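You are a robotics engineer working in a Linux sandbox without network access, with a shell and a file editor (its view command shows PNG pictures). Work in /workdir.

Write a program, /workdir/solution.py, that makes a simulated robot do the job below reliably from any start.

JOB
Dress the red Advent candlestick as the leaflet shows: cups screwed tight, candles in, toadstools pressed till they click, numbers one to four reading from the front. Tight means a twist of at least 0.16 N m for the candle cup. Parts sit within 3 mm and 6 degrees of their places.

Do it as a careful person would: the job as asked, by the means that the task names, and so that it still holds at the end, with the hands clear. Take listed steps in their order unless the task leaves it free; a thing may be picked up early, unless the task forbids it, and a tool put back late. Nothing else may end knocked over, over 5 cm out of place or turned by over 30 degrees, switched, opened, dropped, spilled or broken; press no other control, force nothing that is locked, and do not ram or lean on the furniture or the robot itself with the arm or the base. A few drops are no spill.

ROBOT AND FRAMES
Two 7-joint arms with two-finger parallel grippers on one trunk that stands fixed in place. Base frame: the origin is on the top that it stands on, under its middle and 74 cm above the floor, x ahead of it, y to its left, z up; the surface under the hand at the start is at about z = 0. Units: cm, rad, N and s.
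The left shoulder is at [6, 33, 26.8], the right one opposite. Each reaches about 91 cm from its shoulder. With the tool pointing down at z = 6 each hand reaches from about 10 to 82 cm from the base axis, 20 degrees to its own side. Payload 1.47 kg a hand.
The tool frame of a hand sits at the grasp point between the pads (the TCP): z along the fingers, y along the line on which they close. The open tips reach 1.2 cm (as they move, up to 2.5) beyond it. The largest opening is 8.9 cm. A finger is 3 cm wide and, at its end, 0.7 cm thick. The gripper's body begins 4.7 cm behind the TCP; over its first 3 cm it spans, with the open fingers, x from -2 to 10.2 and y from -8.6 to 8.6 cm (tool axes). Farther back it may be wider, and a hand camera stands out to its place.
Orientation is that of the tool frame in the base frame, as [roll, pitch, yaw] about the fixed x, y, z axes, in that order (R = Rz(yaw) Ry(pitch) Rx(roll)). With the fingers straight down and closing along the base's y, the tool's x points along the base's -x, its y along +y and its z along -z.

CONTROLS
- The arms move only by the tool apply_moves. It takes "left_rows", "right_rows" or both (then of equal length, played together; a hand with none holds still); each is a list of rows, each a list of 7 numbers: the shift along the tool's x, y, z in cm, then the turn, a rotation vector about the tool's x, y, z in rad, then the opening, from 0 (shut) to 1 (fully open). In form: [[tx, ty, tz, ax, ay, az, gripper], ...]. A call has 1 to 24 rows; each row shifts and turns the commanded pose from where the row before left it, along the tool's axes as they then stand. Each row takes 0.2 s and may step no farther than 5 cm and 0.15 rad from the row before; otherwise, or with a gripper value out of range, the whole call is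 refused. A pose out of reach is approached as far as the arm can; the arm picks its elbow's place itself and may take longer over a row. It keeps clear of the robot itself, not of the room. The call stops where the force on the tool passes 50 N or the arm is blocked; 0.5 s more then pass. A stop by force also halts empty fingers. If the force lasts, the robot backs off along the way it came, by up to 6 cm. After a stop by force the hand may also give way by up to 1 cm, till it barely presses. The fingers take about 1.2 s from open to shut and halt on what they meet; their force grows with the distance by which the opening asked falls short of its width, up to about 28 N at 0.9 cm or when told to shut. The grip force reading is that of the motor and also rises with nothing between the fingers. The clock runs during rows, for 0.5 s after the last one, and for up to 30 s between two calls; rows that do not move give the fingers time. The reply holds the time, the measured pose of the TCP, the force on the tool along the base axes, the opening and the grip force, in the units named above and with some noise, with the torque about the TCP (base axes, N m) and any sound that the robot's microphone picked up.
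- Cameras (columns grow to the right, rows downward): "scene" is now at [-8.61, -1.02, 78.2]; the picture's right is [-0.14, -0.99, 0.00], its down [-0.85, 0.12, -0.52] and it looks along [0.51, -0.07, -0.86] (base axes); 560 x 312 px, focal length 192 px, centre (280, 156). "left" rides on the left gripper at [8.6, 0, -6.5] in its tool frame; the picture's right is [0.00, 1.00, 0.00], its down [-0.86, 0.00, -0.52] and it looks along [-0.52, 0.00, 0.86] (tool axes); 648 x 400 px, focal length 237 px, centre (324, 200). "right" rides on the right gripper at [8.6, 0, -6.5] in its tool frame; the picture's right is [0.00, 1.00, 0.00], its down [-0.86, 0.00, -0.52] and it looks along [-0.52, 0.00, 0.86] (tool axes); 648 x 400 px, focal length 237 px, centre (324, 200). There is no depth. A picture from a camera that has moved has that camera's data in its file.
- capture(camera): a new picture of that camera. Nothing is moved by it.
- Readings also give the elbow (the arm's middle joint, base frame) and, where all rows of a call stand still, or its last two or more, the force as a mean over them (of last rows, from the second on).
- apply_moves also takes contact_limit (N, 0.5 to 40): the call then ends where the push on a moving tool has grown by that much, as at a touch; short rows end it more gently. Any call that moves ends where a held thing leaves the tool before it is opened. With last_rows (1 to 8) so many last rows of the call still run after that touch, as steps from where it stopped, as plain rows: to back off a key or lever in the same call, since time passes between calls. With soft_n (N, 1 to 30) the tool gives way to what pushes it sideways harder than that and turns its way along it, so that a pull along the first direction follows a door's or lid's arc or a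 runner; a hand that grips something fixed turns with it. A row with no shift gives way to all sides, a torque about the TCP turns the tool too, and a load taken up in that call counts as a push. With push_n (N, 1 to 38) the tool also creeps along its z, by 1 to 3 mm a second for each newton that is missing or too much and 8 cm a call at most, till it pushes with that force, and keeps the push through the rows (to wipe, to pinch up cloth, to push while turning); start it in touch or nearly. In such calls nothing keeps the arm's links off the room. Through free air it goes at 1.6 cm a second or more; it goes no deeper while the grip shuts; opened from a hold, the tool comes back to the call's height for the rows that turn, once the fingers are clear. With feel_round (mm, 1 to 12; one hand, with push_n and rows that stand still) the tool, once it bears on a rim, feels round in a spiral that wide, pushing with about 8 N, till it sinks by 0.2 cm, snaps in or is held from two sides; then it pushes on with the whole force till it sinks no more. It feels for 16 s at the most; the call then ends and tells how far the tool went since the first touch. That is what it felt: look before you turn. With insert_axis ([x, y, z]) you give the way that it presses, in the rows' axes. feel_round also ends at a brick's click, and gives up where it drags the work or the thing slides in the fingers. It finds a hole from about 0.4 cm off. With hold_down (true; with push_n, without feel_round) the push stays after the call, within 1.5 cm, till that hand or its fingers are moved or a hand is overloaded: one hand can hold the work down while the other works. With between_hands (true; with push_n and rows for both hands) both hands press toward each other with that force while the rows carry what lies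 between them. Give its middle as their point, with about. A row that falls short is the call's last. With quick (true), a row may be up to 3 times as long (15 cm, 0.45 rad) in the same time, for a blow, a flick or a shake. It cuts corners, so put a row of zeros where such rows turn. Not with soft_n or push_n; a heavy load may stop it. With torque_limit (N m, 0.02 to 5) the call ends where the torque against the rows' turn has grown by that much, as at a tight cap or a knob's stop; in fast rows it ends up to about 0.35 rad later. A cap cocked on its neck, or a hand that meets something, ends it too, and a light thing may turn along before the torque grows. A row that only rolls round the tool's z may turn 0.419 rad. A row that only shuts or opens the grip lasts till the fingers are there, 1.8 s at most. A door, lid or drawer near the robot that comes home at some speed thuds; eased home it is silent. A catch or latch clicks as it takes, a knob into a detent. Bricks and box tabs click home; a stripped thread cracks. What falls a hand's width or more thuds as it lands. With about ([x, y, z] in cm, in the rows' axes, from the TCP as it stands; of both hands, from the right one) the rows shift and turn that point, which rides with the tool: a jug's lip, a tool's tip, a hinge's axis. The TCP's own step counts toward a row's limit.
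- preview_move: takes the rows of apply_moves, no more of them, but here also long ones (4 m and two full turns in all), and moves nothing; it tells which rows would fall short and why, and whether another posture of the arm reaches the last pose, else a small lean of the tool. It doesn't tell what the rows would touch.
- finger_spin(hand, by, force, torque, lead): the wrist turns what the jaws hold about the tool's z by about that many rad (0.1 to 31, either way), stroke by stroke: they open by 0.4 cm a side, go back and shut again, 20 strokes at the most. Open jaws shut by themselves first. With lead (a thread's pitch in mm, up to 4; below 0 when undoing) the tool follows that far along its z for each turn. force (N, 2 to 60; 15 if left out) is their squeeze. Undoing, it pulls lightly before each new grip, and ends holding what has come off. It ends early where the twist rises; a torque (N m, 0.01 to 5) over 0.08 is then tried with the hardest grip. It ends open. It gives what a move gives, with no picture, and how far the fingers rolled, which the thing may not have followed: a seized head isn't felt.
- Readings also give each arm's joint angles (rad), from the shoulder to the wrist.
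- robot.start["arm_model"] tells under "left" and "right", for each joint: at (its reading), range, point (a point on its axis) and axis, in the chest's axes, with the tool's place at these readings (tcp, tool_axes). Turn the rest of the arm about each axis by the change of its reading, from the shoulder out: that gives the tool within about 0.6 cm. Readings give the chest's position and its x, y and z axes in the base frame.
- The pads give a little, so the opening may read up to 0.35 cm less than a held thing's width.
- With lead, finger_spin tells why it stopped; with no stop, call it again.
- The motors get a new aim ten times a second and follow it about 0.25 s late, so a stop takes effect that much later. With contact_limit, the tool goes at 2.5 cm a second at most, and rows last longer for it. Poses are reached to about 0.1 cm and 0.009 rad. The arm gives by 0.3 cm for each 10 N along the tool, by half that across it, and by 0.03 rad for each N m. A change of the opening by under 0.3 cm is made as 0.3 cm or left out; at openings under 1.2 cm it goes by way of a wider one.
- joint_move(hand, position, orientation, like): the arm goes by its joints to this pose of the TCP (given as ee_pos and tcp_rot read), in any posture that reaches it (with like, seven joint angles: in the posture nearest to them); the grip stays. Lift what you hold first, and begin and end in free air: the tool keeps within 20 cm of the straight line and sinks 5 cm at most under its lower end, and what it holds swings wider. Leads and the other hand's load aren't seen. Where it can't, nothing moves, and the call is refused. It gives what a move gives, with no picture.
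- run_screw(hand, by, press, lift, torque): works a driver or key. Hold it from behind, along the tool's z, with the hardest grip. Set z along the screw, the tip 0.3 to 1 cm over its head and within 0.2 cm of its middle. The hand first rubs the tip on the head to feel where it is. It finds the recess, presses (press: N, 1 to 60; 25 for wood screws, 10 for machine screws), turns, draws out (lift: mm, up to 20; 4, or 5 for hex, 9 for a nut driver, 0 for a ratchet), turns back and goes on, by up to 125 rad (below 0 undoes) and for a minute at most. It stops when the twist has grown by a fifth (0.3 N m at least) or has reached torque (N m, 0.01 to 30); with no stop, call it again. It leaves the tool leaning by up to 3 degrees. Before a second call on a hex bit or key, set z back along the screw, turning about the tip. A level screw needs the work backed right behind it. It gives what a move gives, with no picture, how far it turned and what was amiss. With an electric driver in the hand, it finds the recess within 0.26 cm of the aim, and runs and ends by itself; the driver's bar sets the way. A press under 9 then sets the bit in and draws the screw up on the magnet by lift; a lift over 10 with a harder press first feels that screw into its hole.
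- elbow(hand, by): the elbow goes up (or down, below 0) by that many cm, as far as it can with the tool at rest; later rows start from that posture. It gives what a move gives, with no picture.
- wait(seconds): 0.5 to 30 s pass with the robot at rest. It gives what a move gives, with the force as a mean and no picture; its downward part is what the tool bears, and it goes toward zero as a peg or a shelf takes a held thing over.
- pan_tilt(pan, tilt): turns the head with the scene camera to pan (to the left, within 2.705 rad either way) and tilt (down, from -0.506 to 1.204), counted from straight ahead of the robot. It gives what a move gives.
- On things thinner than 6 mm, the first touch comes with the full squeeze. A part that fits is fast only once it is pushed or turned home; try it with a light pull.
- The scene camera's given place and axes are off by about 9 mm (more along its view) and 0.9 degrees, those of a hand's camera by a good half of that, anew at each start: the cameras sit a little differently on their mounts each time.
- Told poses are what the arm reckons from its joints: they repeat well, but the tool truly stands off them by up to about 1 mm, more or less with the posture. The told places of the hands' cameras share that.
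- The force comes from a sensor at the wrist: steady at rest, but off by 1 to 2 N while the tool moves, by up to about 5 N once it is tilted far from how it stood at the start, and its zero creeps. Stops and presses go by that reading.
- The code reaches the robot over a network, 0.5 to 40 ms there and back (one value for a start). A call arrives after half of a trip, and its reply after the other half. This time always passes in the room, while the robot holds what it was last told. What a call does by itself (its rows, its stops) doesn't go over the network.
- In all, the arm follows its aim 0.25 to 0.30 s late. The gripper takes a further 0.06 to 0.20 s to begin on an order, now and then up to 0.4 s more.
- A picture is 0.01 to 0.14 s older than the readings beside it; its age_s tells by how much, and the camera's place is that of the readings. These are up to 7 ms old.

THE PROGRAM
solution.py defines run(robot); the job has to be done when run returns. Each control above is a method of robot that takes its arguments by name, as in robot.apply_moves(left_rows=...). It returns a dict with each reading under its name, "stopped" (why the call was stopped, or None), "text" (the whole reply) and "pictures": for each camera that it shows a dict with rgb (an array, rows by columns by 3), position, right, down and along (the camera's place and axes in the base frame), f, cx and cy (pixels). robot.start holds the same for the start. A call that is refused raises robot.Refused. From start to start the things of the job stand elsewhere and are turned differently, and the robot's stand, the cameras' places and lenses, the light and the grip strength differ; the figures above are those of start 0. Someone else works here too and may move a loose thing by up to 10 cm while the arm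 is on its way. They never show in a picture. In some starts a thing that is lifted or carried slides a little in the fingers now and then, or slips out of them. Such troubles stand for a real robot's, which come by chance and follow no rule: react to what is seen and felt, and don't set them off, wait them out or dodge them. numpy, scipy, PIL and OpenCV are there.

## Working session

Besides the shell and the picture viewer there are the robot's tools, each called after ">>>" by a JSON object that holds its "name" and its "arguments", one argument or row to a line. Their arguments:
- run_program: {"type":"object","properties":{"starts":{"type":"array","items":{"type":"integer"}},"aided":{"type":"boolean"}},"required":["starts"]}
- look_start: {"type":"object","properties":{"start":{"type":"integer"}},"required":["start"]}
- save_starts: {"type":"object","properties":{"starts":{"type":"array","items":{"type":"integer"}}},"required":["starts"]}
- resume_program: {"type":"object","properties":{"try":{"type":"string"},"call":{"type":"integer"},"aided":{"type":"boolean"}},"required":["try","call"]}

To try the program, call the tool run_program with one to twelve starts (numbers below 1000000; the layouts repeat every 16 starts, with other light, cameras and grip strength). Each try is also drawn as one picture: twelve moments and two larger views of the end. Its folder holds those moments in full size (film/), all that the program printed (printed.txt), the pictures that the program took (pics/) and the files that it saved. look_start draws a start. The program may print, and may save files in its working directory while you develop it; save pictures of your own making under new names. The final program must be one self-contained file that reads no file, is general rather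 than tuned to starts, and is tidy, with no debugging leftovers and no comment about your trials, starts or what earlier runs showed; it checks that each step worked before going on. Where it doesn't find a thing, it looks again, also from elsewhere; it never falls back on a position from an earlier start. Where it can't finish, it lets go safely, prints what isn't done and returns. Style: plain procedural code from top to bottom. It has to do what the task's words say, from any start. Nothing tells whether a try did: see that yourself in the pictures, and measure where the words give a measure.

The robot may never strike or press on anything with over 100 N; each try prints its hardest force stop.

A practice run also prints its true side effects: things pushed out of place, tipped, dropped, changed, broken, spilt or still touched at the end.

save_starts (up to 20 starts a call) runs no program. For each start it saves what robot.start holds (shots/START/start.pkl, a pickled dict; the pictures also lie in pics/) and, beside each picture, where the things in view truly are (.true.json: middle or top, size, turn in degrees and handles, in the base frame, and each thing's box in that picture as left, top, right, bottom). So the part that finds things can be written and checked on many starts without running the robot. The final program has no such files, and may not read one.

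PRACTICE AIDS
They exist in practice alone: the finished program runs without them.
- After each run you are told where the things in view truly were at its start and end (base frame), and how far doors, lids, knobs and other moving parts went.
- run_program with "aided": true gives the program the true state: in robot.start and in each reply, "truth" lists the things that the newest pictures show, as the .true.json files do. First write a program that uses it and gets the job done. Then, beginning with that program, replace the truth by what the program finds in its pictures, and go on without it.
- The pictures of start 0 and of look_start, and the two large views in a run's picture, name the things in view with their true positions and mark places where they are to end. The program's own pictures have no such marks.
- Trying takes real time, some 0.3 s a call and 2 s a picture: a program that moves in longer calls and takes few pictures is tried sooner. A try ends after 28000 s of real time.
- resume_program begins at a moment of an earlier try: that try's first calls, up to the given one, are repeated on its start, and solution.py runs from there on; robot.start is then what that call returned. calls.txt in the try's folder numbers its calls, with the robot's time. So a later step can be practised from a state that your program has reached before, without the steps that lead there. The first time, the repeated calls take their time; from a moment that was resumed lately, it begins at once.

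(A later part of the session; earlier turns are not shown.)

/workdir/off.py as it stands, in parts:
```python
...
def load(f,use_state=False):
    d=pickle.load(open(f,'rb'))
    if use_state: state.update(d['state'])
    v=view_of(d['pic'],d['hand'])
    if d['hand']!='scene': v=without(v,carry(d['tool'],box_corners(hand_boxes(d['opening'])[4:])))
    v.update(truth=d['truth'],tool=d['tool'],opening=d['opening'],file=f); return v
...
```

```bash
cd /workdir && cat src/7_work.py
```

```text
# ---------------------------------------------------------------- choosing a grasp

def upright_grasps(kind, pose):
    spec = PARTS[kind]
    place = carry(pose, (spec["tips"] + fingertip(spec["width"])) * UP)
    headings = bearing(pose[:3, 0]) + np.radians(np.arange(0, 360, 180 if kind in NUMBERS else 15))
    return [{"pose": tool_pose(place, heading), "width": spec["width"], "direct": True} for heading in headings]


def on_edge(kind, pose):
    return kind in NUMBERS and abs(pose[2, 0]) > 0.6


def leaning_grasps(kind, pose):
    """Take a lying part with the fingers leaning toward its lower end, so that it can be stood up.
    A sign is taken by the ends of its bar, or by its faces if it lies on its edge."""
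    height, girth, depth, tilt = PARTS[kind]["waist"], PARTS[kind]["girth"], 1.1, tilt_of(pose)
    leans = min(tilt, np.pi / 4) + np.radians([0, 10, -10])
    if kind in NUMBERS:
        height, girth, depth = (4.4, PARTS[kind]["width"], depth) if on_edge(kind, pose) else (height, girth, 0.5)
        leans = tilt - np.radians([30, 35, 25])
    waist = carry(pose, height * UP)
    corner = np.append(waist[:2], max(waist[2] - depth, ground(waist) + 0.15))
    poses = [tool_pose(corner, heading_of(pose), -lean) @ frame([1.5 if lean > 0.6 else 1, 0, -fingertip(girth)])
             for lean in leans]
    return [{"pose": each, "width": girth, "direct": True} for each in poses]


def pinch(kind, pose, share, turn, aside=0.0):
    """Takes a lying part from straight above at a share of its length, only to lay it somewhere else."""
    place = carry(pose, share * PARTS[kind]["length"] * UP)
    grasp = tool_pose(np.append(place[:2], max(place[2] - 0.7, ground(place) + 0.15)), heading_of(pose) + turn)
    x, y, z = carry(inverse(grasp) @ pose, surface(kind)).T
    between = np.append(y[(abs(x - aside) < 1.5) & (z < 0.2)], 0)
    near, far = between.min(), between.max()
    grasp = grasp @ frame([aside, (near + far) / 2, -fingertip(min(far - near, 8))])
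    return {"pose": grasp, "width": far - near, "direct": False, "askew": abs(aside) + abs(np.sin(2 * turn))}


def grasps(kind, pose):
    if upright(pose):
        return upright_grasps(kind, pose)
    shares = (-0.08, 0.29, 0.5, 0.7) if kind in NUMBERS else (0.29, 0.5, 0.7)
    pinches = [(share, turn) for share in shares for turn in (0, np.pi)]
    if PARTS[kind]["length"] < 7:
        pinches += [(0.5, turn, aside) for aside in (0, -1, 1) for turn in np.radians([90, -90, 60, -60, 120, -120])]
    alike = [pose @ frame(turn=angle * UP) for angle in np.radians(np.arange(0, 360 if on_its_head(pose) else 1, 30))]
    leaning = [grasp for each in alike for grasp in leaning_grasps(kind, each)]
    return leaning + [pinch(kind, pose, *each) for each in pinches]


def halfway(kind, pose, grasp):
    """The attitude in which this grasp leaves the part on the board, or None if it goes straight to its socket.
    A sign on its edge is tipped to fall flat, and a fallen one is stood up; what is upside down is laid on its side.
    A fallen candle is first laid in the open, where its ends can be told apart."""
    if not grasp["direct"] or kind == "candle" and pose[2, 2] < 0.5 and not state["laid_down"]:
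        return frame(turn=0.4 * on_edge(kind, pose) * unit(pose[:3, 2] * [1, 1, 0])) @ pose
    if kind in NUMBERS and not upright(pose):
        return np.eye(4)
    return frame(turn=(1.66 - tilt_of(pose)) * grasp["pose"][:3, 1]) @ pose if upside_down(pose) else None


def placings(hand, socket, load, points):
    """The poses of the tool that set its load in the socket, each after its ease, the easiest first."""
    angles = np.radians(np.arange(0, 1 if load["kind"] in NUMBERS else 360, 15))
    poses = [socket_pose(socket, PARTS[load["kind"]]["rest"], angle) @ inverse(load["pose"]) for angle in angles]
    return sorted(((ease(hand, pose, load["width"] + 1.2, points), pose) for pose in poses), key=lambda pair: -pair[0])


def ranked_grasps(hand, part, socket):
    """The grasps that leave room for the hand both here and at the socket, the best first."""
    kind, points, found = part["kind"], obstacles(part), grasps(part["kind"], part["pose"])
    for index, grasp in enumerate(found):
        score = ease(hand, grasp["pose"], grasp["width"] + 1.2, points)
        if not grasp["direct"]:
            score -= 3 + 1.4 * grasp["askew"]
        elif (kind in NUMBERS or not upright(part["pose"])) and halfway(kind, part["pose"], grasp) is None:
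            load = dict(kind=kind, pose=inverse(grasp["pose"]) @ part["pose"], width=grasp["width"])
            score = min(score, placings(hand, socket, load, points)[0][0]) + 0.1 * score
        failures = sum(abs(grasp["pose"] - pose).max() < 0.4 for pose in state["failed_grasps"])
        grasp.update(index=index, score=score - 4 * failures)
    return sorted((grasp for grasp in found if grasp["score"] > NO_ROOM), key=lambda grasp: -grasp["score"])


def easiest_part(kind, socket):
    """The part of this kind to take next. One that lies on the trough goes first, as it may be in the way."""
    def merit(part):
        place = middle(kind, part["pose"])
        found = ranked_grasps(hands_for(place)[0], part, socket)
        bonus = 3 * upright(part["pose"]) + 12 * over("trough", TROUGH_HALF, place)
        return (found[0]["score"] if found else NO_ROOM) + bonus - 0.05 * np.linalg.norm(place - state["trough"][:3, 3])

    parts = [part for part in state["loose"] if part["kind"] == kind]
    if not parts:
        raise RuntimeError(f"no {kind} is to be found")
    return max(parts, key=merit)


# ---------------------------------------------------------------- picking up and putting down

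def approach(part, socket):
    """Brings a hand over the part. Returns the hand and its grasp, or two None."""
    for hand in sorted(hands_for(part["pose"][:3, 3]), key=lambda hand: state["out_of_reach"].count((hand, socket))):
        found = ranked_grasps(hand, part, socket)
        opening = min(FULL_OPENING, 3 + max((grasp["width"] for grasp in found), default=0))
        goal = go(hand, [grasp["pose"] for grasp in found], 5, opening)
        if goal is not None:
            return hand, next(grasp for grasp in found if grasp["pose"] is goal)
    return None, None


def pick(hand, part, grasp):
    """Takes the part and lifts it, if it still is where it was seen."""
    kind, width = part["kind"], grasp["width"]
    view = look(hand)
    now = fitted(kind, part["pose"], [view], 0.2)
    if now["match"] < 0.25 or np.linalg.norm(middle(kind, now["pose"]) - middle(kind, part["pose"])) > 0.5:
        state["refuted"].append(part)
        return False
    pose = fitted(kind, part["pose"], part["views"] + [view], 0)["pose"]
    goal = grasps(kind, pose)[grasp["index"]]["pose"]
    set_fingers(hand, width + (2 if ease(hand, goal, width + 2, obstacles()) > 0 else 1.2))
    settle_at(hand, raised(goal, 5))
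    if not move(hand, goal, 0.3, contact_limit=4)["stopped"] and settle_at(hand, goal):
        held = inverse(tool(hand)) @ pose
        set_fingers(hand, 0)
        hold_still(hand)
        if abs(reading(hand, "opening") - width + 0.1) < (0.5 if grasp["direct"] else 0.4 * width):
            held[1, 3] *= not grasp["direct"]
            state["load"] = dict(hand=hand, kind=kind, pose=held, width=reading(hand, "opening"), origin=pose)
            move(hand, raised(state["aim"][hand], 3), 0.5)
            if holding(hand):
                return True
    state["failed_grasps"].append(goal)
    let_go(hand, width + 1.2)
    park(hand)
    return False


def let_go(hand, opening):
    set_fingers(hand, min(opening, FULL_OPENING))
    state["load"] = None
    move(hand, raised(state["aim"][hand], 5), 0.7)


def put_down(hand, poses):
    """Sets the load down in the first of these poses that is in reach, or else right under the hand."""
    load = state["load"]
    if holding(hand):
        go(hand, [pose @ inverse(load["pose"]) for pose in poses], 3)
    if holding(hand):
        lowest_end = bulk(load["kind"], tool(hand) @ load["pose"])[:, 2].min()
        move(hand, raised(state["aim"][hand], -lowest_end), 0.2, contact_limit=3)
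        state["laid_down"].append(tool(hand) @ load["pose"])
    let_go(hand, load["width"] + 1.2)


def free_places(hand, attitude):
    """Poses on the board in which the load rests in the open in this attitude and is easy to take, the best first."""
    load, points, places = state["load"], obstacles(), []
    spots = carry(state["board"], lattice(np.arange(-10, 8.1, 2), np.arange(-10, 36.1, 2) * SIDE[hand], [0]))
    room = np.linalg.norm(spots[:, None, :2] - points[:, :2], axis=2).min(1)
    centre = np.append(middle(load["kind"], attitude)[:2], bulk(load["kind"], attitude)[:, 2].min())
    for _ in range(10):
        spot = spots[room.argmax()]
        room[np.linalg.norm(spots - spot, axis=1) < 5] = 0
        for turn in np.radians(np.arange(0, 360, 30)):
            pose = frame(spot, turn * UP) @ frame(-centre) @ attitude
            grasp = (upright_grasps if upright(pose) else leaning_grasps)(load["kind"], pose)[1]
            score = ease(hand, grasp["pose"], grasp["width"] + 3, points)
            score += ease(hand, pose @ inverse(load["pose"]), load["width"] + 1.2, points)
            apart = np.linalg.norm(bulk(load["kind"], pose)[::4, None, :2] - points[::3, :2], axis=2).min()
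            as_before = sum(abs(pose - other).max() < 0.5 for other in state["laid_down"])
            places.append((score + min(apart, 4) - as_before, pose, grasp["pose"]))
    places.sort(key=lambda place: -place[0])
    handy = []
    for score, pose, grasp in places:
        if len(handy) < 4 and score > places[0][0] - 3 and reachable(hand, route(hand, raised(grasp, 5)) + [grasp]):
            handy.append(pose)
    return handy + [pose for _, pose, _ in places]


# ---------------------------------------------------------------- setting a part in its socket

def track_load(hand, view):
    """Sees how far a cup or a toadstool has slid between the fingers."""
    load, here = state["load"], tool(hand)
    pose = best_shift(load["kind"], [here @ load["pose"]], [view], np.outer(np.arange(-2.2, 0.31, 0.1), UP))
    spread = [0.01, 0.03, 0.3, 0.003, 0.005, 0] if load["pose"][2, 2] < -0.98 else [0.1, 0.03, 0.1, 0.01, 0.005, 0.01]
    pose = refine(load["kind"], pose, [view], spread, (4, 3, 2, 1.5), here)
    if match(load["kind"], pose, [view]) > 0.3:
        load["pose"] = inverse(here) @ pose


def depth_of_load(hand, seat):
    """How far below the mouth of the socket at this seat the load's lower end has come."""
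    return PARTS[state["load"]["kind"]]["mouth"] - (inverse(seat) @ tool(hand) @ state["load"]["pose"])[2, 3]


def lower(hand, seat, start, step):
    """Lowers the load over the seat, from start above the mouth, until it bears. Returns its depth."""
    load, spec = state["load"], PARTS[state["load"]["kind"]]
    angle = 0 if load["kind"] in NUMBERS else bearing((inverse(seat) @ tool(hand) @ load["pose"])[:3, 0])
    top, bottom = (seat @ frame(height * UP, angle * UP) @ inverse(load["pose"])
                   for height in (spec["mouth"] + start, spec["rest"] - 0.5))
    settle_at(hand, top)
    if holding(hand):
        move(hand, bottom, step, contact_limit=3)
    return depth_of_load(hand, seat)


def feel_for(hand, seat, start):
    """Touches down beside the socket to gauge the load's length, then round the socket until the load sinks in."""
    load = state["load"]
    load["pose"] = load["pose"] @ frame(lower(hand, seat @ frame([0, -0.85, 0]), start, 0.1) * UP)
    heading = tool_angles(inverse(seat) @ tool(hand))[0]
    offsets = sorted(lattice(range(-3, 4), range(-2, 3), [0]), key=lambda offset: np.hypot(offset[0], 2.1 * offset[1]))
    for offset in carry(frame(turn=heading * UP), 0.12 * np.array(offsets[:21])):
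        if not holding(hand):
            break
        rise(hand, 0.4)
        if lower(hand, seat @ frame(offset), 0.4, 0.1) > 0.08:
            onward = shifted(state["aim"][hand], -2.6 * seat[:3, 2])
            move(hand, onward, 0.12, contact_limit=9 if load["kind"] == "toadstool" else 4)
            if depth_of_load(hand, seat) > 0.35:
                return True
    return False


def set_in(hand, seat, start):
    """Lowers the load straight into its socket, or else feels for that. Tells whether it went in."""
    if state["load"]["kind"] != "toadstool":
        if lower(hand, seat, start, 0.17) > 0.5:
            return holding(hand)
        rise(hand, start)
    return holding(hand) and feel_for(hand, seat, start) and holding(hand)


def press(hand, depth):
    """Pushes square to the trough until it clicks or the hand has gone this deep: harder and harder, at last with a
    wiggle. The arm gives aslant under the load, so it is steered back to its line and away from any side force."""
    start, up, unloaded = tool(hand), state["trough"][:3, 2], np.array(reading(hand, "contact_force"))
    aim, aside, wiggle = state["aim"][hand], np.zeros(2), [*circle(0, 0, 0.45, 10)] * 2 + [np.zeros(2)] * 5
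    for _ in range(50):
        force, sunk = reading(hand, "contact_force") - unloaded, (start - tool(hand))[:3, 3] @ up
        if state["clicked"] or sunk > depth or not wiggle:
            break
        spare = HARDEST_PRESS - np.linalg.norm(force)
        if spare < 5:
            aside = wiggle.pop()
        miss = inverse(tool(hand)) @ shifted(start, state["trough"][:3, :3] @ [*aside, -sunk])
        step = 0.012 * (force - up * (force @ up)) - up * min(0.015 * spare, 0.12)
        onward = shifted(aim @ frame(0.5 * miss[:3, 3], 0.5 * turn_of(miss)), step)
        reply = order("apply_moves", **{hand + "_rows": rows_through(aim, [onward], state["opening"][hand])})
        aim = tool(hand) if reply["stopped"] else onward
    state["aim"][hand] = aim
    move(hand, tool(hand), 0.4)


def insert(hand, socket):
    """Carries the load to the socket and sets it in. Tells whether it went in; the fingers stay shut."""
    load = state["load"]
    kind, spec = load["kind"], PARTS[load["kind"]]
    state["clicked"] = False
    for attempt in range(3):
        goals = [pose for score, pose in placings(hand, socket, load, obstacles()) if score > NO_ROOM]
        above = spec["mouth"] - spec["rest"] + (2 if kind == "toadstool" else 2.6) + attempt
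        if go(hand, goals[3 * attempt:] + goals[:3 * attempt], above) is None:
            state["out_of_reach"] += [(hand, socket)] * holding(hand)
            return False
        view = look(hand)
        if holding(hand) and track_trough(view, socket, {"kind": kind, "pose": tool(hand) @ load["pose"]}):
            seat, in_sight = socket_pose(socket, 0), kind in ("cup", "toadstool")
            if in_sight:
                track_load(hand, view)
            if set_in(hand, seat, 0.9 if in_sight else 2.2):
                if kind == "toadstool":
                    press(hand, 1.6 - depth_of_load(hand, seat))
                return holding(hand)
        if not holding(hand):
            break
        rise(hand, 3)
    return False


def stands_in(kind, socket, views):
    heights = np.outer(np.arange(-0.3, 0.91, 0.15), UP)
    pose = best_shift(kind, [socket_pose(socket, PARTS[kind]["rest"])], views, heights, 1.0)
    return fitted(kind, pose, views, 0)["match"] > 0.3


def sits(hand, kind, socket):
    """Whether the part is seen to stand in its socket, from where the hand is or else from all round."""
    view, pose = look(hand), socket_pose(socket, PARTS[kind]["rest"])
    track_trough(view, socket, {"kind": kind, "pose": pose})
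    if stands_in(kind, socket, [view]) or state["clicked"]:
        return True
    state["placed"].append((kind, socket))
    views = survey(hand, pose[:3, 3])["views"]
    state["placed"].pop()
    return stands_in(kind, socket, views + [view])


# ---------------------------------------------------------------- making a part fast

def stand_over(hand, socket, height, opening, turns):
    """Goes to stand square over a socket, with room to turn by these angles. Returns the pose 3 cm lower."""
    points = obstacles()
    poses = [socket_pose(socket, height, angle) @ FINGERS_DOWN for angle in np.radians(np.arange(0, 360, 15))]
    poses.sort(key=lambda pose: -min(ease(hand, pose @ frame(turn=turn * UP), opening, points) for turn in turns))
    goal = go(hand, poses, 3, opening)
    if goal is None:
        raise RuntimeError("a socket is out of reach")
    settle_at(hand, goal @ frame(-3 * UP))
    return goal


def spin(hand, by, torque):
    """Turns the cup on by this angle at most. Tells whether the twist has risen to the torque."""
    reply = order("finger_spin", hand=hand, by=by, force=20, torque=torque, lead=1.0)
    state["aim"][hand] = tool(hand)
    return "rose to the torque" in reply["text"]


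def screw_tight(hand, socket):
    """Runs the cup down to its seat, then tightens it by a short turn, which can't swing the light trough far."""
    spec = PARTS["cup"]
    height = spec["rest"] + spec["tips"] + fingertip(spec["width"])
    goal = stand_over(hand, socket, height, spec["width"] + 1.6, np.linspace(0, 2.4, 9))
    if move(hand, goal, 0.3, contact_limit=4)["stopped"]:
        rise(hand, 4)
        return False
    settle_at(hand, goal)
    set_fingers(hand, 0)
    hold_still(hand, push_n=3)
    tight = any(spin(hand, 31, SEATED) for _ in range(3)) and spin(hand, 0.7, TIGHT)
    let_go(hand, spec["width"] + 2)
    return tight


def press_home(hand, socket):
    """Unless the toadstool has clicked already, presses on its cap with the shut fingers."""
    if not state["clicked"]:
        spec = PARTS["toadstool"]
        goal = stand_over(hand, socket, spec["home"] + spec["length"] + fingertip(0) + 1, 0, [0])
        move(hand, goal @ frame(1.2 * UP), 0.17, contact_limit=3)
        press(hand, 1.35)
        rise(hand, 4)
    return state["clicked"]


# ---------------------------------------------------------------- the job

def footing():
    """How far within the board's near edge the weight of the dressed trough will bear."""
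    return BOARD_HALF[0] + carry(inverse(state["board"]) @ state["trough"], [0, 1, 0])[0]


def steady_trough():
    """Pushes a trough that would tip over the board's edge a little further on, by the middle of its long side."""
    slant, wanted = state["board"][:3, 0] @ state["trough"][:3, 1], min(2.5, footing() + 3.5)
    others = [point for thing in state["holders"] + state["loose"] for point in bulk(thing["kind"], thing["pose"])]
    for hand in hands_for(state["trough"][:3, 3]):
        way, inward = wanted - footing(), np.sign(slant) * state["trough"][:3, 1]
        in_the_way = over("trough", TROUGH_HALF + 0.5, np.reshape(others, (-1, 3)) - way * inward).any()
        if way < 2 or abs(slant) < 0.7 or in_the_way:
            return
        beside = socket_pose((0, -7.3 * np.sign(slant)), fingertip(5) - 1.8)
        goal = go(hand, [beside @ frame(turn=angle * UP) @ FINGERS_DOWN for angle in np.radians([90, -90])], 4, 5)
        if goal is None:
            continue
        if not move(hand, goal, 0.3, contact_limit=3)["stopped"]:
            move(hand, shifted(goal, (way + 0.8) * inward), 0.2, contact_limit=20)
            move(hand, goal, 0.5)
        rise(hand, 12)
        if not track_trough(look(hand), (0, 0)):
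            return


def bring(part, socket):
    """One try to set a part in the socket. Returns the hand if it sits there, and where to look for the part if not."""
    hand, grasp = approach(part, socket)
    state["loose"] = [other for other in state["loose"] if other is not part]
    if hand is None or not pick(hand, part, grasp):
        return None, middle(part["kind"], part["pose"])
    kind, origin, width = (state["load"][name] for name in ("kind", "origin", "width"))
    attitude = halfway(kind, origin, grasp)
    if attitude is not None:
        put_down(hand, free_places(hand, attitude))
    elif insert(hand, socket):
        let_go(hand, width + 1.2)
        if sits(hand, kind, socket):
            return hand, None
    else:
        put_down(hand, [origin])
    return None, tool(hand)[:3, 3]


def fit_part(kind, socket):
    near = carry(state["board"], [0, 29 if kind in ("cup", "candle") else -29, 0])
    state["laid_down"] = []
    for _ in range(12):
        search(kind, near)
        hand, near = bring(easiest_part(kind, socket), socket)
        if hand is not None:
            fasten = {"cup": screw_tight, "toadstool": press_home}.get(kind)
            if fasten is not None and not any(fasten(hand, socket) for _ in range(4)):
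                break
            state["placed"].append((kind, socket))
            return
    raise RuntimeError(f"the {kind} does not go home")


def inspect():
    """Looks the trough over from all round. A sign or a candle that is not seen in it no longer counts as placed."""
    targets = carry(state["trough"], [[-6, 0, 4], [6, 0, 4], [-6, 0, 4], [6, 0, 4]])
    views = look_around(hands_for(state["trough"][:3, 3])[0], targets, 29, [-0.1] * 4)
    for kind, socket in JOBS:
        if views and kind in (*NUMBERS, "candle"):
            pose = socket_pose(socket, PARTS[kind]["home"])
            if all(fitted(kind, pose, [view], 0.4)["match"] < 0.2 for view in views):
                state["placed"].remove((kind, socket))


def run(robot):
    not_yet_seen = frame([100, 0, 0])
    state.update(robot=robot, reading=robot.start, mount={name: np.eye(4) for name in (*SIDE, "scene")}, parked=set(),
                 load=None, loose=[], refuted=[], holders=[], placed=[], out_of_reach=[], failed_grasps=[],
                 laid_down=[], clicked=False, board=not_yet_seen, trough=not_yet_seen)
    state.update(aim={hand: tool(hand) for hand in SIDE}, opening={hand: FULL_OPENING for hand in SIDE})
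    try:
        for hand in SIDE:
            park(hand)
        take_stock()
        steady_trough()
        for _ in range(2):
            for kind, socket in JOBS:
                if (kind, socket) not in state["placed"]:
                    fit_part(kind, socket)
            inspect()
            if len(state["placed"]) == len(JOBS):
                break
    except (RuntimeError, robot.Refused) as trouble:
        print("Stopped:", trouble)
    if state["load"] is not None:
        put_down(state["load"]["hand"], [state["load"]["origin"]])
    for hand in set(SIDE) - state["parked"]:
        park(hand)
    undone = [kind for kind, socket in JOBS if (kind, socket) not in state["placed"]]
    print("Not done: " + ", ".join(undone) if undone else "The candlestick is dressed.")
```

```bash
cd /workdir && ls runs/040_start19/ runs/040_start19/film; sed -n 60,95p runs/040_start19/log.txt | cut -c1-420; grep -n "^ *33[5-9]\|^ *34[0-2]" runs/040_start19/calls.txt | cut -c1-300; cat src/dev.py
```

```text
runs/040_start19/:
001_look_from_above_scene.pkl
002_find_trough_left.pkl
003_find_trough_left.pkl
004_find_trough_left.pkl
005_find_trough_left.pkl
006_survey_left.pkl
007_survey_left.pkl
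008_survey_left.pkl
009_survey_left.pkl
010_find_trough_right.pkl
011_find_trough_right.pkl
012_find_trough_right.pkl
013_find_trough_right.pkl
014_survey_right.pkl
015_survey_right.pkl
016_survey_right.pkl
017_survey_right.pkl
018_pick_left.pkl
019_survey_left.pkl
020_survey_left.pkl
021_survey_left.pkl
022_survey_left.pkl
023_pick_left.pkl
024_insert_left.pkl
025_sits_left.pkl
026_pick_left.pkl
027_survey_left.pkl
028_survey_left.pkl
029_survey_left.pkl
030_survey_left.pkl
031_pick_left.pkl
032_survey_left.pkl
033_survey_left.pkl
034_survey_left.pkl
035_survey_left.pkl
036_pick_left.pkl
037_insert_left.pkl
038_sits_left.pkl
039_pick_left.pkl
040_survey_left.pkl
041_survey_left.pkl
042_survey_left.pkl
043_survey_left.pkl
044_pick_left.pkl
045_survey_left.pkl
046_survey_left.pkl
047_survey_left.pkl
048_survey_left.pkl
049_pick_left.pkl
050_survey_left.pkl
051_survey_left.pkl
052_survey_left.pkl
053_survey_left.pkl
054_pick_right.pkl
055_insert_right.pkl
056_sits_right.pkl
057_pick_left.pkl
058_survey_right.pkl
059_survey_right.pkl
060_survey_right.pkl
061_survey_right.pkl
062_pick_right.pkl
063_insert_right.pkl
064_sits_right.pkl
065_pick_right.pkl
066_survey_right.pkl
067_survey_right.pkl
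068_survey_right.pkl
069_survey_right.pkl
070_pick_right.pkl
071_insert_right.pkl
072_sits_right.pkl
073_pick_right.pkl
074_survey_right.pkl
075_survey_right.pkl
076_survey_right.pkl
077_survey_right.pkl
078_pick_right.pkl
079_insert_right.pkl
080_sits_right.pkl
081_pick_right.pkl
082_survey_left.pkl
083_survey_left.pkl
084_survey_left.pkl
085_survey_left.pkl
086_pick_left.pkl
087_survey_left.pkl
088_survey_left.pkl
089_survey_left.pkl
090_survey_left.pkl
091_pick_right.pkl
092_survey_right.pkl
093_survey_right.pkl
094_survey_right.pkl
095_survey_right.pkl
096_pick_right.pkl
097_insert_right.pkl
098_sits_right.pkl
calls.txt
film
film.png
log.txt
pics
printed.txt
solution.py

runs/040_start19/film:
00_0s.png
01_36s.png
02_73s.png
03_133s.png
04_186s.png
05_261s.png
06_361s.png
07_504s.png
08_666s.png
09_825s.png
10_965s.png
11_1071s.png
[325 #248]      fitted pick shot 39 cup m=0.72 [32.11 29.55  0.94] tilt=0.3 T:candle cup d=[-0.02 -0.04 -0.01] tilt=0 yaw=-92.0 moved [ 0.    0.   -0.02] 
[339 #258]    pick -> True left op 3.07 angles [-150.    0.   -0.] [-0.02 -0.    4.36]
[342 #261]        apply_ l {} [28.27 10.89 15.85] F [-0.2  0.3 -0.1] [168.1  -0.   -0.1] op 4.62 q7 0.71 heard: thud
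[346 #263] DROPPED at [28.27 10.93 15.84]
[346 #263]    insert -> False
[350 #265]    put_down -> None
[366 #281]    find_parts -> missing [] two0.44 ree0.40 our0.44 one0.62 dle0.77 dle0.75 dle0.73 dle0.70 ool0.65 ool0.65 ool0.57 cupL0.53 cupL0.57
[366 #282]       preview l left hand would fall short: row 13, 14 (row 13: the arm would meet the robot's body; short by 0.5 cm and 0.052 rad; no clear posture reaches the last pose from here; it does with the tool turned by [-
[381 #285]    approach -> left (9, False, -1.87, 4.13) [23.6  23.36  3.18]
[382 #287]      fitted pick shot 44 cup m=0.52 [23.62 23.39  3.21] tilt=101.2 T:candle cup d=[ 0.01 -0.04 -0.05] tilt=102 yaw=169.0 moved [0.02 0.03 0.03] 
[382 #287]      fitted pick shot 44 cup m=0.53 [23.61 23.38  3.17] tilt=100.5 T:candle cup d=[ 0.04 -0.04 -0.03] tilt=102 yaw=169.0 moved [ 0.01  0.02 -0.01] 
[395 #294]    pick -> True left op 3.81 angles [-163.    0.   -0.] [0.01 1.91 1.39]
[402 #301]        apply_ l {'contact_limit': 3} [44.21 -0.77  4.55] F [-0.6  0.7  0.1] [-133.     0.2   -0.1] op 3.81 q7 2.15 stopped in row 18 (left hand): CONTACT
[406 #303]    put_down -> None
[420 #319]    find_parts -> missing [] two0.44 ree0.40 our0.44 one0.62 dle0.77 dle0.75 dle0.73 dle0.70 ool0.65 ool0.65 ool0.57 cupL0.57 cupL0.43
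[430 #321]    approach -> left (1, True, 0.46, 4.0) [45.51 -1.44  3.03]
[431 #323]      fitted pick shot 49 cup m=0.58 [45.49 -1.48  3.06] tilt=101.4 T:candle cup d=[ 0.07 -0.04  0.11] tilt=101 yaw=-177.0 moved [-0.01 -0.04  0.03] 
[431 #323]      fitted pick shot 49 cup m=0.46 [45.5  -1.46  3.08] tilt=100.6 T:candle cup d=[ 0.07 -0.07  0.06] tilt=101 yaw=-177.0 moved [-0.01 -0.02  0.05] 
[446 #333]    pick -> True left op 3.92 angles [138. -55.  -0.] [0.44 0.   2.75]
[446 #334]       preview l left hand would fall short: row 15, 16, 17, 18, 21, 22 (row 15: joint 1 at its end (1 is at the shoulder); short by 0.5 cm and 0.035 rad; another posture of the arm reaches the last pose)
[446 #335]       preview l left hand would fall short: row 14, 15, 16, 17, 18, 20, 21, 22 (row 14: joint 1 at its end (1 is at the shoulder); short by 1.0 cm and 0.07 rad; another posture of the arm reaches the last pose)
[446 #336]       preview l left hand would fall short: row 9, 10, 11, 12, 13, 14 (row 9: joint 1 at its end (1 is at the shoulder); short by 1.2 cm and 0.122 rad; no clear posture reaches the last pose from here; it does with t
[446 #337]       preview l left hand would fall short: row 11, 12, 13, 14, 15, 16 (row 11: joint 1 at its end (1 is at the shoulder); short by 1.2 cm and 0.14 rad; another posture of the arm reaches the last pose)
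[451 #339]        apply_ l {} [ 25.55 -10.3   10.57] F [-0.7  0.4 -1.4] [-166.    44.4    0.7] op 3.92 q7 1.829 the left forearm leant on something, up to 56 N / hardest press of base, trunk or arm so far: 56 N / stopped in row 23 (left hand): the arm was blocked (forearm on something outside)
[451 #339]    insert -> False
[456 #341]        apply_ l {} [43.5   0.16  7.17] F [-0.4  0.5 -1.5] [137.7 -54.5   0.1] op 3.92 q7 1.325 the left forearm leant on something, up to 11 N / hardest press of base, trunk or arm so far: 56 N
[460 #342]        apply_ l {'contact_limit': 3} [43.59  0.14  4.31] F [-0.6  0.5  0.2] [137.8 -54.6   0.1] op 3.92 q7 1.351 hardest press of base, trunk or arm so far: 56 N / stopped in row 17 (left hand): CONTACT
[461 #343]        apply_ l {} [43.59  0.14  4.31] F [-0.7  0.4  0.1] [137.8 -54.6   0.1] op 5.11 q7 1.351 hardest press of base, trunk or arm so far: 56 N
[464 #344]        apply_ l {} [43.55  0.17  9.27] F [-0.4  0.4 -0.1] [137.8 -54.5   0.1] op 5.11 q7 1.306 hardest press of base, trunk or arm so far: 56 N
[464 #344]    put_down -> None
[468 #346]        apply_ l {} [44.39  2.91 20.23] F [-0.6  0.2 -0.4] [-106.1   -8.6    0.1] op 8.88 q7 2.819 hardest press of base, trunk or arm so far: 56 N
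[472 #350]        apply_ l {} [46.35  0.04 20.08] F [-0.3  0.2 -0.1] [176.9  -8.5  -0.1] op 8.88 q7 1.466 hardest press of base, trunk or arm so far: 56 N
[476 #354]        apply_ l {} [44.02 -2.6  20.18] F [-0.6  0.3 -0.1] [100.6  -8.7  -0.3] op 8.88 q7 0.164 hardest press of base, trunk or arm so far: 56 N
[480 #358]        apply_ l {} [41.01 -0.92 20.13] F [-0.4  0.2  0.1] [24.  -8.6 -0.2] op 8.88 q7 -1.131 hardest press of base, trunk or arm so far: 56 N
[481 #360]    find_parts -> missing [] two0.44 ree0.40 our0.44 one0.62 dle0.77 dle0.75 dle0.73 dle0.70 ool0.65 ool0.65 ool0.57 cupL0.57 cupL0.50
[492 #362]        apply_ l {} [27.01 49.89 31.05] F [-0.5  0.3 -0.2] [153.    0.2   0. ] op 8.88 q7 0.26 hardest press of base, trunk or arm so far: 56 N
335:335 445.6 s preview_move
336:336 445.6 s preview_move
337:337 445.6 s preview_move
338:338 445.7 s preview_move
339:339 451.2 s apply_moves
340:340 451.2 s preview_move
341:341 456.1 s apply_moves
342:342 460.2 s apply_moves


import time, pickle, sys, traceback
np.set_printoptions(precision=2, suppress=True, linewidth=220)
def log(*a):
    with open("log.txt","a") as f: print(f"[{state['reading']['time_s']:.0f} #{state.get('calls',0)}]",*a,file=f)
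def extra(d):
    return ' / '.join(l for l in d['text'].split('\n') if not l.startswith(('chest','head pan','left_','right_','time_s','stops so far')) and 'joints allow' not in l).replace('the force on the tool changed by as much as was asked','CONTACT').split('; the commanded pose')[0]
def slim(v):
    if isinstance(v,list): return [slim(x) for x in v]
    if isinstance(v,dict): return {a:slim(b) for a,b in v.items() if a!='views'}
    return v
_order=order
def order(name,**k):
    d=_order(name,**k); state['calls']=state.get('calls',0)+1
    if name=='capture':
        h=k['camera']; n=state['shots']=state.get('shots',0)+1; who=[f.name for f in traceback.extract_stack()[:-1] if f.name not in('look','look_from','<listcomp>','look_around','wrapped')][-1]
        pickle.dump({'pic':d['pictures'][h],'hand':h,'tool':tool(h) if h!='scene' else None,'opening':reading(h,'opening') if h!='scene' else None,'truth':d.get('truth'),'state':{a:slim(state.get(a)) for a in ('mount','board','trough','loose','load','placed','holders')}},open(f'{n:03d}_{who}_{h}.pkl','wb'))
        state['shot']=n
    elif name=='preview_move':
        if 'fall short' in d['text']: log('      preview',list(k)[0][0],d['text'][:200].replace('\n',' '))
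    elif name not in ('wait','pan_tilt'):
        h=k.get('hand') or ('left' if 'left_rows' in k else 'right'); o={a:b for a,b in k.items() if 'rows' not in a and a not in('hand','position','orientation','like','insert_axis')}
        F=np.array(reading(h,'contact_force'))
        if name=='joint_move' and not extra(d): pass
        elif (extra(d) and not ('CONTACT' in extra(d) and 'heard' not in extra(d) and 'lower' in [f.name for f in traceback.extract_stack()])) or name!='apply_moves' or 'push_n' in o or np.linalg.norm(F)>(14 if 'press' in [f.name for f in traceback.extract_stack()] else 6): log('      ',name[:6],h[0],o,np.array(reading(h,'ee_pos')),'F',F,np.degrees(tool_angles(tool(h))).round(1),'op',reading(h,'opening'),'q7',reading(h,'joint angles')[6],extra(d)[:230])
    if d.get('truth'): state['truth']=d['truth']
    return d
def true_near(p):
    T=[t for t in state.get('truth') or [] if 'trough' not in t['name']]
    if not T: return ''
    t=min(T,key=lambda t:np.linalg.norm(p-t['centre'])); return f"T:{t['name'][-10:]} d={t['centre']-p} tilt={t['tilt']} yaw={t['yaw']}"
def centre_of(kind,pose): return carry(pose,UP*{'cup':1.87,'toadstool':2.52,'candle':5.97}.get(kind,3.05))
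def tilt_deg(pose): return round(float(np.degrees(tilt_of(pose))),1)
def wrap(name,before=None,after=None):
    f=globals()[name]
    def wrapped(*a,**k):
        if before: log(name,*before(*a,**k))
        r=f(*a,**k)
        if after: log('  ',name,'->',*after(r,*a,**k))
        return r
    globals()[name]=wrapped
def show(p): return f"{p['kind']} m={p['match']:.2f} {p['pose'][:3,3]} tilt={tilt_deg(p['pose'])} "+true_near(centre_of(p['kind'],p['pose']))
wrap('fit_part',lambda k,s:('=====',k,s))
wrap('find_trough',None,lambda r,h:(h,state['trough'][:3,3],np.degrees([bearing(state['trough'][:3,0]),*state['trough'][2,:2]]),state['mount'][h][:3,3]))
wrap('find_parts',None,lambda r,*a:('missing',missing(),' '.join(f"{p['kind'][-3:]}{'' if upright(p['pose']) else 'L'}{p['match']:.2f}" for p in state['loose'])))
wrap('approach',None,lambda r,p,s:(r[0],r[1] and (r[1]['index'],r[1]['direct'],round(float(r[1]['score']),2),round(float(r[1]['width']),2)),p['pose'][:3,3]))
wrap('level_cameras',None,lambda r:(state['trough'][:3,3],))
wrap('pick',None,lambda r,h,p,s:(r,h,'op',reading(h,'opening'),'angles',np.degrees(tool_angles(tool(h))).round(),state['load'] and state['load']['pose'][:3,3]))
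wrap('track_trough',None,lambda r,v,s,*h:(r,'shot',state['shot'],socket_pose(s,0)[:3,3],np.degrees([bearing(state['trough'][:3,0]),*state['trough'][2,:2]])))
wrap('track_load',None,lambda r,h,v:(state['load']['pose'][:3,3],show({'kind':state['load']['kind'],'pose':tool(h)@state['load']['pose'],'match':match(state['load']['kind'],tool(h)@state['load']['pose'],[v])})))
wrap('lower',None,lambda r,h,s,*f:('%.2f'%r,'off',(inverse(s)@tool(h)@state['load']['pose'])[:2,3],'F',reading(h,'contact_force'),np.degrees(tool_angles(tool(h))).round()))
wrap('steady_trough',lambda:(footing(),state['trough'][:3,3],state['board'][:3,3]),lambda r:(footing(),state['trough'][:3,3],[(t['centre'],t['tilt'],t['yaw']) for t in state.get('truth') or [] if 'trough' in t['name']]))
for n in ('insert','sits','screw_tight','press_home','put_down','feel_for'): wrap(n,None,lambda r,*a:(r,))
_fitted=fitted
def fitted(*a,**k):
    r=_fitted(*a,**k); who=traceback.extract_stack()[-2].name
    if who=='<genexpr>' and traceback.extract_stack()[-3].name=='inspect': log('     inspect',show(r),'moved',(r['pose']-a[1])[:3,3])
    if who in ('pick','stands_in'): log('     fitted',who,'shot',state['shot'],show(r),'moved',(r['pose']-a[1])[:3,3],(inverse(state['trough'])@r['pose'])[:3,3] if who!='pick' else '')
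    return r
_run=run
def run(robot):
    try: _run(robot)
    except Exception: log(traceback.format_exc()); raise
    log('END',[(t['name'],t['centre'],t['tilt']) for t in state.get('truth') or [] if t['tilt']>6])
```

View /workdir/runs/040_start19/film/07_504s.png

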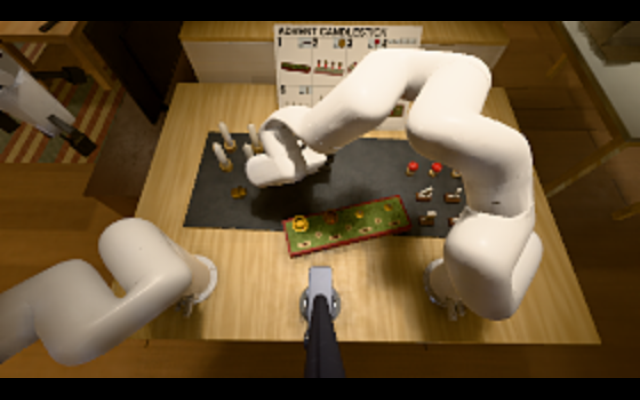

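```bash
cd /workdir && cat src/2_shapes.py src/6_look.py; python - <<'P'
import pickle,numpy as np
np.set_printoptions(precision=2,suppress=True)
d=pickle.load(open('runs/040_start19/049_pick_left.pkl','rb'))
print(d['state']['board'],d['state']['trough'])
P
```

```text
# ---------------------------------------------------------------- what the things look like

def circle(x, y, radius, count=16):
    angles = np.arange(count) * 2 * np.pi / count
    return np.column_stack([x + radius * np.cos(angles), y + radius * np.sin(angles)])


def rectangle(x, y, half_x, half_y):
    return np.array([x, y]) + np.array([[-1, -1], [1, -1], [1, 1], [-1, 1]]) * [half_x, half_y]


def along_sides(polygon, step):
    """Evenly spread points on a closed polygon, with the direction of its side at each."""
    points, directions = [], []
    for a, b in zip(polygon, np.roll(polygon, -1, axis=0)):
        count = max(1, round(np.linalg.norm(b - a) / step))
        points += [a + (b - a) * (k + 0.5) / count for k in range(count)]
        directions += [unit(b - a)] * count
    return np.array(points), np.array(directions)


def corners(polygon):
    sides = unit(np.roll(polygon, -1, axis=0) - polygon)
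    return polygon[(sides * np.roll(sides, 1, axis=0)).sum(1) < 0.85]


def on_stencil(points):
    return np.asarray(points) * 40 + [120, 20]


def stencil(polygon):
    return cv2.fillPoly(np.zeros((540, 240), np.uint8), [np.int32(np.round(on_stencil(polygon)))], 1)


def solid_shape(section, **pieces):
    """Joins the pieces of a shape. Its bulk is a thinned cloud of all its points, to keep clear of."""
    shape = {name: np.concatenate(points) for name, points in pieces.items()}
    bulk = np.concatenate(pieces["edges"] + pieces.get("skin", []))
    bulk = bulk[np.unique(np.round(bulk / 0.7), axis=0, return_index=True)[1]]
    return {**shape, "section": cv2.erode(section, np.ones((3, 3))), "bulk": bulk}


def turned_shape(profile):
    """A round part, from its radii and heights counted anticlockwise."""
    profile = np.array(profile, float)
    edges, tangents, skin, normals = [], [], [], []
    for radius, height in corners(profile):
        if radius > 0.2:
            ring = circle(0, 0, 1, int(radius * 21))
            edges.append(np.insert(radius * ring, 2, height, axis=1))
            tangents.append(np.insert(ring[:, ::-1] * [-1, 1], 2, 0, axis=1))
    ring = circle(0, 0, 1, 48)
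    for (radius, height), (outward, upward) in zip(*along_sides(profile, 0.22)):
        if radius > 0.2 and upward > 0.05:
            skin.append(np.insert(radius * ring, 2, height, axis=1))
            normals.append(np.insert(upward * ring, 2, -outward, axis=1))
    return solid_shape(stencil(profile), edges=edges, tangents=tangents, skin=skin, normals=normals)


def slab_shape(section, half):
    """A thing cut from a slab that is twice half thick, from its section in x and z."""
    edges, tangents = [], []
    for border in cv2.findContours(section, cv2.RETR_LIST, cv2.CHAIN_APPROX_NONE)[0]:
        polygon = (cv2.approxPolyDP(border, 1.5, True)[:, 0] - on_stencil([0, 0])) / 40
        points, directions = along_sides(polygon, 0.35)
        for face in (-half, half):
            edges.append(np.insert(points, 1, face, axis=1))
            tangents.append(np.insert(directions, 1, 0, axis=1))
        for across in np.arange(0.13 - half, half, 0.34):
            edges.append(np.insert(corners(polygon), 1, across, axis=1))
            tangents.append(np.tile([0, 1, 0], (len(corners(polygon)), 1)))
    return {**solid_shape(section, edges=edges, tangents=tangents), "half": half}


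def sign_shape(stroke):
    """A sign, from the middle line of its numeral."""
    section = stencil(rectangle(0, 0.6, 0.8, 0.6)) | stencil(rectangle(0, 1.55, 1.5, 0.35))
    shape = slab_shape(cv2.polylines(section, [np.int32(np.round(on_stencil(stroke)))], False, 1, 26), 0.3)
    return {**shape, "core": np.insert([*stroke, (-0.5, 0.4), (0.5, 0.4), (-1.2, 1.55), (1.2, 1.55)], 1, 0, axis=1)}


def flat_shape(borders):
    points, directions = (np.concatenate(a) for a in zip(*[along_sides(b, 0.5) for b in borders]))
    return {"edges": np.insert(points, 2, 0, axis=1), "tangents": np.insert(directions, 2, 0, axis=1)}


MOSS = [rectangle(0, 0, 16.3, 4.3), *(circle(x, y, 1.2)[::-1] for x, y in STUDS),
        *(circle(x, y, 0.8, 14)[::-1] for x, y in HOLES), *(rectangle(x, y, 1.6, 0.62)[::-1] for x, y in SLOTS)]
DOME = [(1.5 * np.cos(a), 3.75 + 1.3 * np.sin(a)) for a in np.linspace(0, np.pi / 2, 10)]
SHAPES = {
    "board": flat_shape([rectangle(0, 0, *BOARD_HALF)]),
    "trough": {**flat_shape(MOSS), "bulk": np.r_[lattice(np.linspace(-17, 17, 25), np.linspace(-5, 5, 8), [0]),
                                                 np.insert(STUDS, 2, 1.1, axis=1)]},
    "cup": turned_shape([(0, 0), (1.2, 0), (1.2, 1.4), (2.0, 1.4), (2.0, 1.54), (1.53, 1.54), (1.53, 3.74),
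                         (1.23, 3.74), (1.15, 1.58), (0, 1.58)]),
    "candle": {**turned_shape([(0, 0), (1.1, 0), (1.1, 10.75), (0.37, 11.93), (0, 11.93)]),
               "core": lattice([-0.5, 0.5], [0], range(3, 11))},
    "toadstool": turned_shape([(0, 0), (0.29, 0), (0.29, 1.2), (0.78, 1.2), (0.55, 3.3), (1.48, 3.3), *DOME]),
    "ring": turned_shape([(0.35, 0), (1.1, 0), (1.1, 1.38), (0.35, 1.38)]),
    "collar": turned_shape([(1.2, 0), (1.8, 0), (1.8, 1.7), (1.2, 1.7)]),
    "block": slab_shape(stencil(rectangle(0, BLOCK_HEIGHT / 2, 2.05, BLOCK_HEIGHT / 2)), 1.2),
    "number one": sign_shape([(-0.68, 4.85), (0.15, 5.78), (0.15, 2.0)]),
    "number two": sign_shape([(-0.85, 5.1), (-0.56, 5.6), (0.08, 5.77), (0.68, 5.5), (0.95, 4.92), (0.65, 4.1),
                              (-0.8, 2.35), (0.9, 2.35)]),
    "number three": sign_shape([(-0.9, 5.45), (-0.15, 5.8), (0.6, 5.45), (0.82, 4.9), (0.0, 4.05), (0.84, 3.5),
                                (0.87, 2.65), (0.2, 2.3), (-0.9, 2.33)]),
    "number four": sign_shape([(1.2, 3.15), (-1.13, 3.15), (0.5, 5.75), (0.5, 2.0)]),
}
HOLDERS = {"toadstool": "ring", "candle": "collar"}


def bulk(kind, pose):
    return carry(pose, SHAPES[kind]["bulk"])


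def surface(kind):
    return np.concatenate([SHAPES[kind][name] for name in ("edges", "skin") if name in SHAPES[kind]])


def middle(kind, pose):
    return carry(pose, SHAPES[kind]["edges"].mean(0))


def fingertip(opening):
    """How far the tips stand beyond the TCP."""
    return np.sqrt(5.5 ** 2 - (opening / 2 - 0.9) ** 2) - 3.0


def hand_boxes(opening):
    """The hand as boxes in the tool frame, each as its lower and upper corner: four of the body, then the fingers."""
    tip, gap = fingertip(opening), opening / 2
    boxes = [[[-2.2, -5.2, -8], [2.2, 5.2, -4.7]], [[-3.8, -5.2, -15], [3.8, 5.2, -8]],
             [[-5, -5, -27], [5, 5, -15]], [[3.8, -1.7, -10], [10.2, 1.7, -4.7]]]
    for near, far, top, end in ((0, 0.7, -1, 0), (0, 1.3, -4, -1), (0, 2.2, -5.2, -4), (0.5, 4.3, -8, -5.2)):
        for a, b in ((gap + near, gap + far), (-gap - far, -gap - near)):
            boxes.append([[-1.5, a, tip + top], [1.5, b, tip + end]])
    return np.array(boxes)


def box_corners(boxes):
    return boxes[:, lattice([0, 1], [0, 1], [0, 1]).astype(int), [0, 1, 2]]


# ---------------------------------------------------------------- looking

def look(name):
    order("wait", seconds=0.5)
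    view = view_of(order("capture", camera=name)["pictures"][name], name)
    if name not in SIDE:
        return view
    return without(view, carry(tool(name), box_corners(hand_boxes(reading(name, "opening"))[4:])))


def look_from(hand, target, heading, distance, lean=0.0, opening=FULL_OPENING):
    """A picture of the target with the camera looking along about this heading; None if the arm can't get there."""
    boxes, points, goals = hand_boxes(opening), obstacles(), []
    for turn in (0, 0.3, -0.3, 0.6, -0.6):
        for away in (distance, distance + 4, distance + 8):
            pose = tool_pose(target, heading + turn, lean) @ frame(away * np.array([0.517, 0, -0.856]) - [8.6, 0, -6.5])
            if abs(wrist_angle(hand, pose)) < 2.6 and clearance(hand, pose, boxes, points) > 1.8:
                goals.append(pose)
                break
    return None if go(hand, goals, opening=opening) is None else look(hand)


def look_around(hand, targets, distance, leans):
    """Pictures of the targets in turn, from sides that go once round the wrist's range."""
    stops = list(zip(targets, leans, np.radians(np.linspace(65, 295, len(targets)))))
    if reading(hand, "joint angles")[6] > 0:
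        stops.reverse()
    views = [look_from(hand, target, azimuth(hand, frame(target)) + SIDE[hand] * angle, distance, lean)
             for target, lean, angle in stops]
    return [view for view in views if view is not None]


def look_from_above(pan):
    """Finds the trough and the board roughly, from the head, with the hands out of the way."""
    for hand in set(SIDE) - state["parked"]:
        park(hand)
    order("pan_tilt", pan=pan, tilt=1.1)
    view = look("scene")
    state["trough"] = trough_in(view)
    state["board"] = board_in(view, state["trough"])


def find_trough(hand):
    """Measures the trough's pose, and the hand's camera with it. The board's place is corrected alike."""
    for distance, pan in ((24, 0.3), (28, -0.3), (32, 0.0)):
        targets = carry(state["trough"], [[-6, 0, 0], [6, 0, 0], [-6, 0, 0], [6, 0, 0]])
        views = look_around(hand, targets, distance, (-0.3, 0.0, -0.3, -0.1))
        trough = calibrate(hand, views, state["trough"]) if views else None
        if trough is not None:
            state.update(trough=trough, board=shifted(state["board"], (trough - state["trough"])[:3, 3] * [1, 1, 0]))
            return
        look_from_above(pan)
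    raise RuntimeError(f"the {hand} camera does not make out the trough")


def trough_round(view, socket, reach, degrees):
    """The trough's pose, with the socket within reach of where it was and turned about it by one of the degrees."""
    poses = [socket_pose(socket, 0, angle) @ frame(-np.append(socket, 0)) for angle in np.radians(degrees)]
    pose = best_shift("trough", poses, [view], grid(reach, 0.3), 2.5)
    for spread, reaches in (([0.5, 0.5, 0.3, 0.03, 0.03, 0.03], (6, 4, 3, 2)),
                            ([0.1, 0.1, 0.1, 0.01, 0.01, 0.01], (1.5, 1.5))):
        pose = refine("trough", pose, [view], spread, reaches, pose @ frame([*socket, 0]))
    return pose


def track_trough(view, socket, *hiding):
    """Brings the trough's pose up to date, as it may shift, turn or rock. Tells whether the picture shows it."""
    view = without(view, [bulk(part["kind"], part["pose"]) for part in [*placed_parts(), *hiding]])
    poses = [trough_round(view, socket, 0, [0]), trough_round(view, socket, 0.9, range(-4, 5, 2))]
    scores = [match("trough", pose, [view], 0.12) for pose in poses]
    if max(scores) < 0.7:
        poses.append(trough_round(view, socket, 11, range(-30, 31, 3)))
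        scores.append(match("trough", poses[-1], [view], 0.25))
    if max(scores) > 0.55:
        state["trough"] = poses[np.argmax(scores)]
    return max(scores) > 0.55


def survey(hand, place):
    centre = np.append(place[:2], ground(place))
    return {"views": look_around(hand, [centre + 2 * UP] * 4, 27, [-0.15] * 4), "centre": centre}


def hands_for(place):
    """Both hands, the nearer one first."""
    return ("left", "right") if place[1] > state["board"][1, 3] else ("right", "left")


def level_cameras():
    """Takes out the height error that a sagging trough leaves in the cameras: the cups stand on the board."""
    cups = [part["pose"] for part in state["loose"] if part["kind"] == "cup" and upright(part["pose"])]
    error = np.median([cup[2, 3] - BOARD_TOP for cup in cups] or [0])
    for hand in SIDE:
        state["mount"][hand][:3, 3] += error * np.array([0, -0.52, 0.86])
    for thing in state["loose"] + state["holders"]:
        thing["pose"] = raised(thing["pose"], -error)
    state["trough"] = raised(state["trough"], -error)


def take_stock():
    """Finds the trough, the board and all the parts on it."""
    look_from_above(0.0)
    surveys = []
    for hand in SIDE:
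        find_trough(hand)
        surveys.append(survey(hand, carry(state["board"], [-1, 29 * SIDE[hand], 0])))
    surveys = [each for each in surveys if each["views"]]
    find_holders(surveys)
    find_parts(surveys)
    level_cameras()
    state["holders"] += [{"kind": HOLDERS[part["kind"]], "pose": frame([*part["pose"][:2, 3], BOARD_TOP])}
                         for part in state["loose"] if part["kind"] in HOLDERS and upright(part["pose"])]


def search(kind, near):
    """Looks for the missing parts: round this place first, then all over the board and the table before it."""
    places = [near] + [carry(state["board"], [x, y, 0]) for x in (0, -15) for y in (0, 29, -29)]
    for lenience in (0.0, 0.08):
        for place in places:
            for hand in hands_for(place):
                if kind not in missing():
                    return
                seen = survey(hand, place)
                if len(seen["views"]) > 1:
                    find_parts([seen], lenience)
                    break
[[ 1.    0.05  0.   36.06]
 [-0.05  1.    0.   -4.32]
 [ 0.    0.    1.    0.94]
 [ 0.    0.    0.    1.  ]] [[ 0.25  0.97 -0.   20.71]
 [-0.97  0.25 -0.   -7.15]
 [-0.    0.    1.    4.14]
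 [ 0.    0.    0.    1.  ]]
```

```bash
cd /workdir && cat > solution.py <<'P'
import numpy as np, pickle
def run(robot):
    s=robot.start
    for k in s:
        if k.startswith('left_'): print(k,s[k])
    r=robot.pan_tilt(pan=0.3,tilt=0.9)
    r=robot.capture(camera='scene')
    r=robot.capture(camera='right')
    r=robot.capture(camera='left')
P
```

```text
(no output)
```

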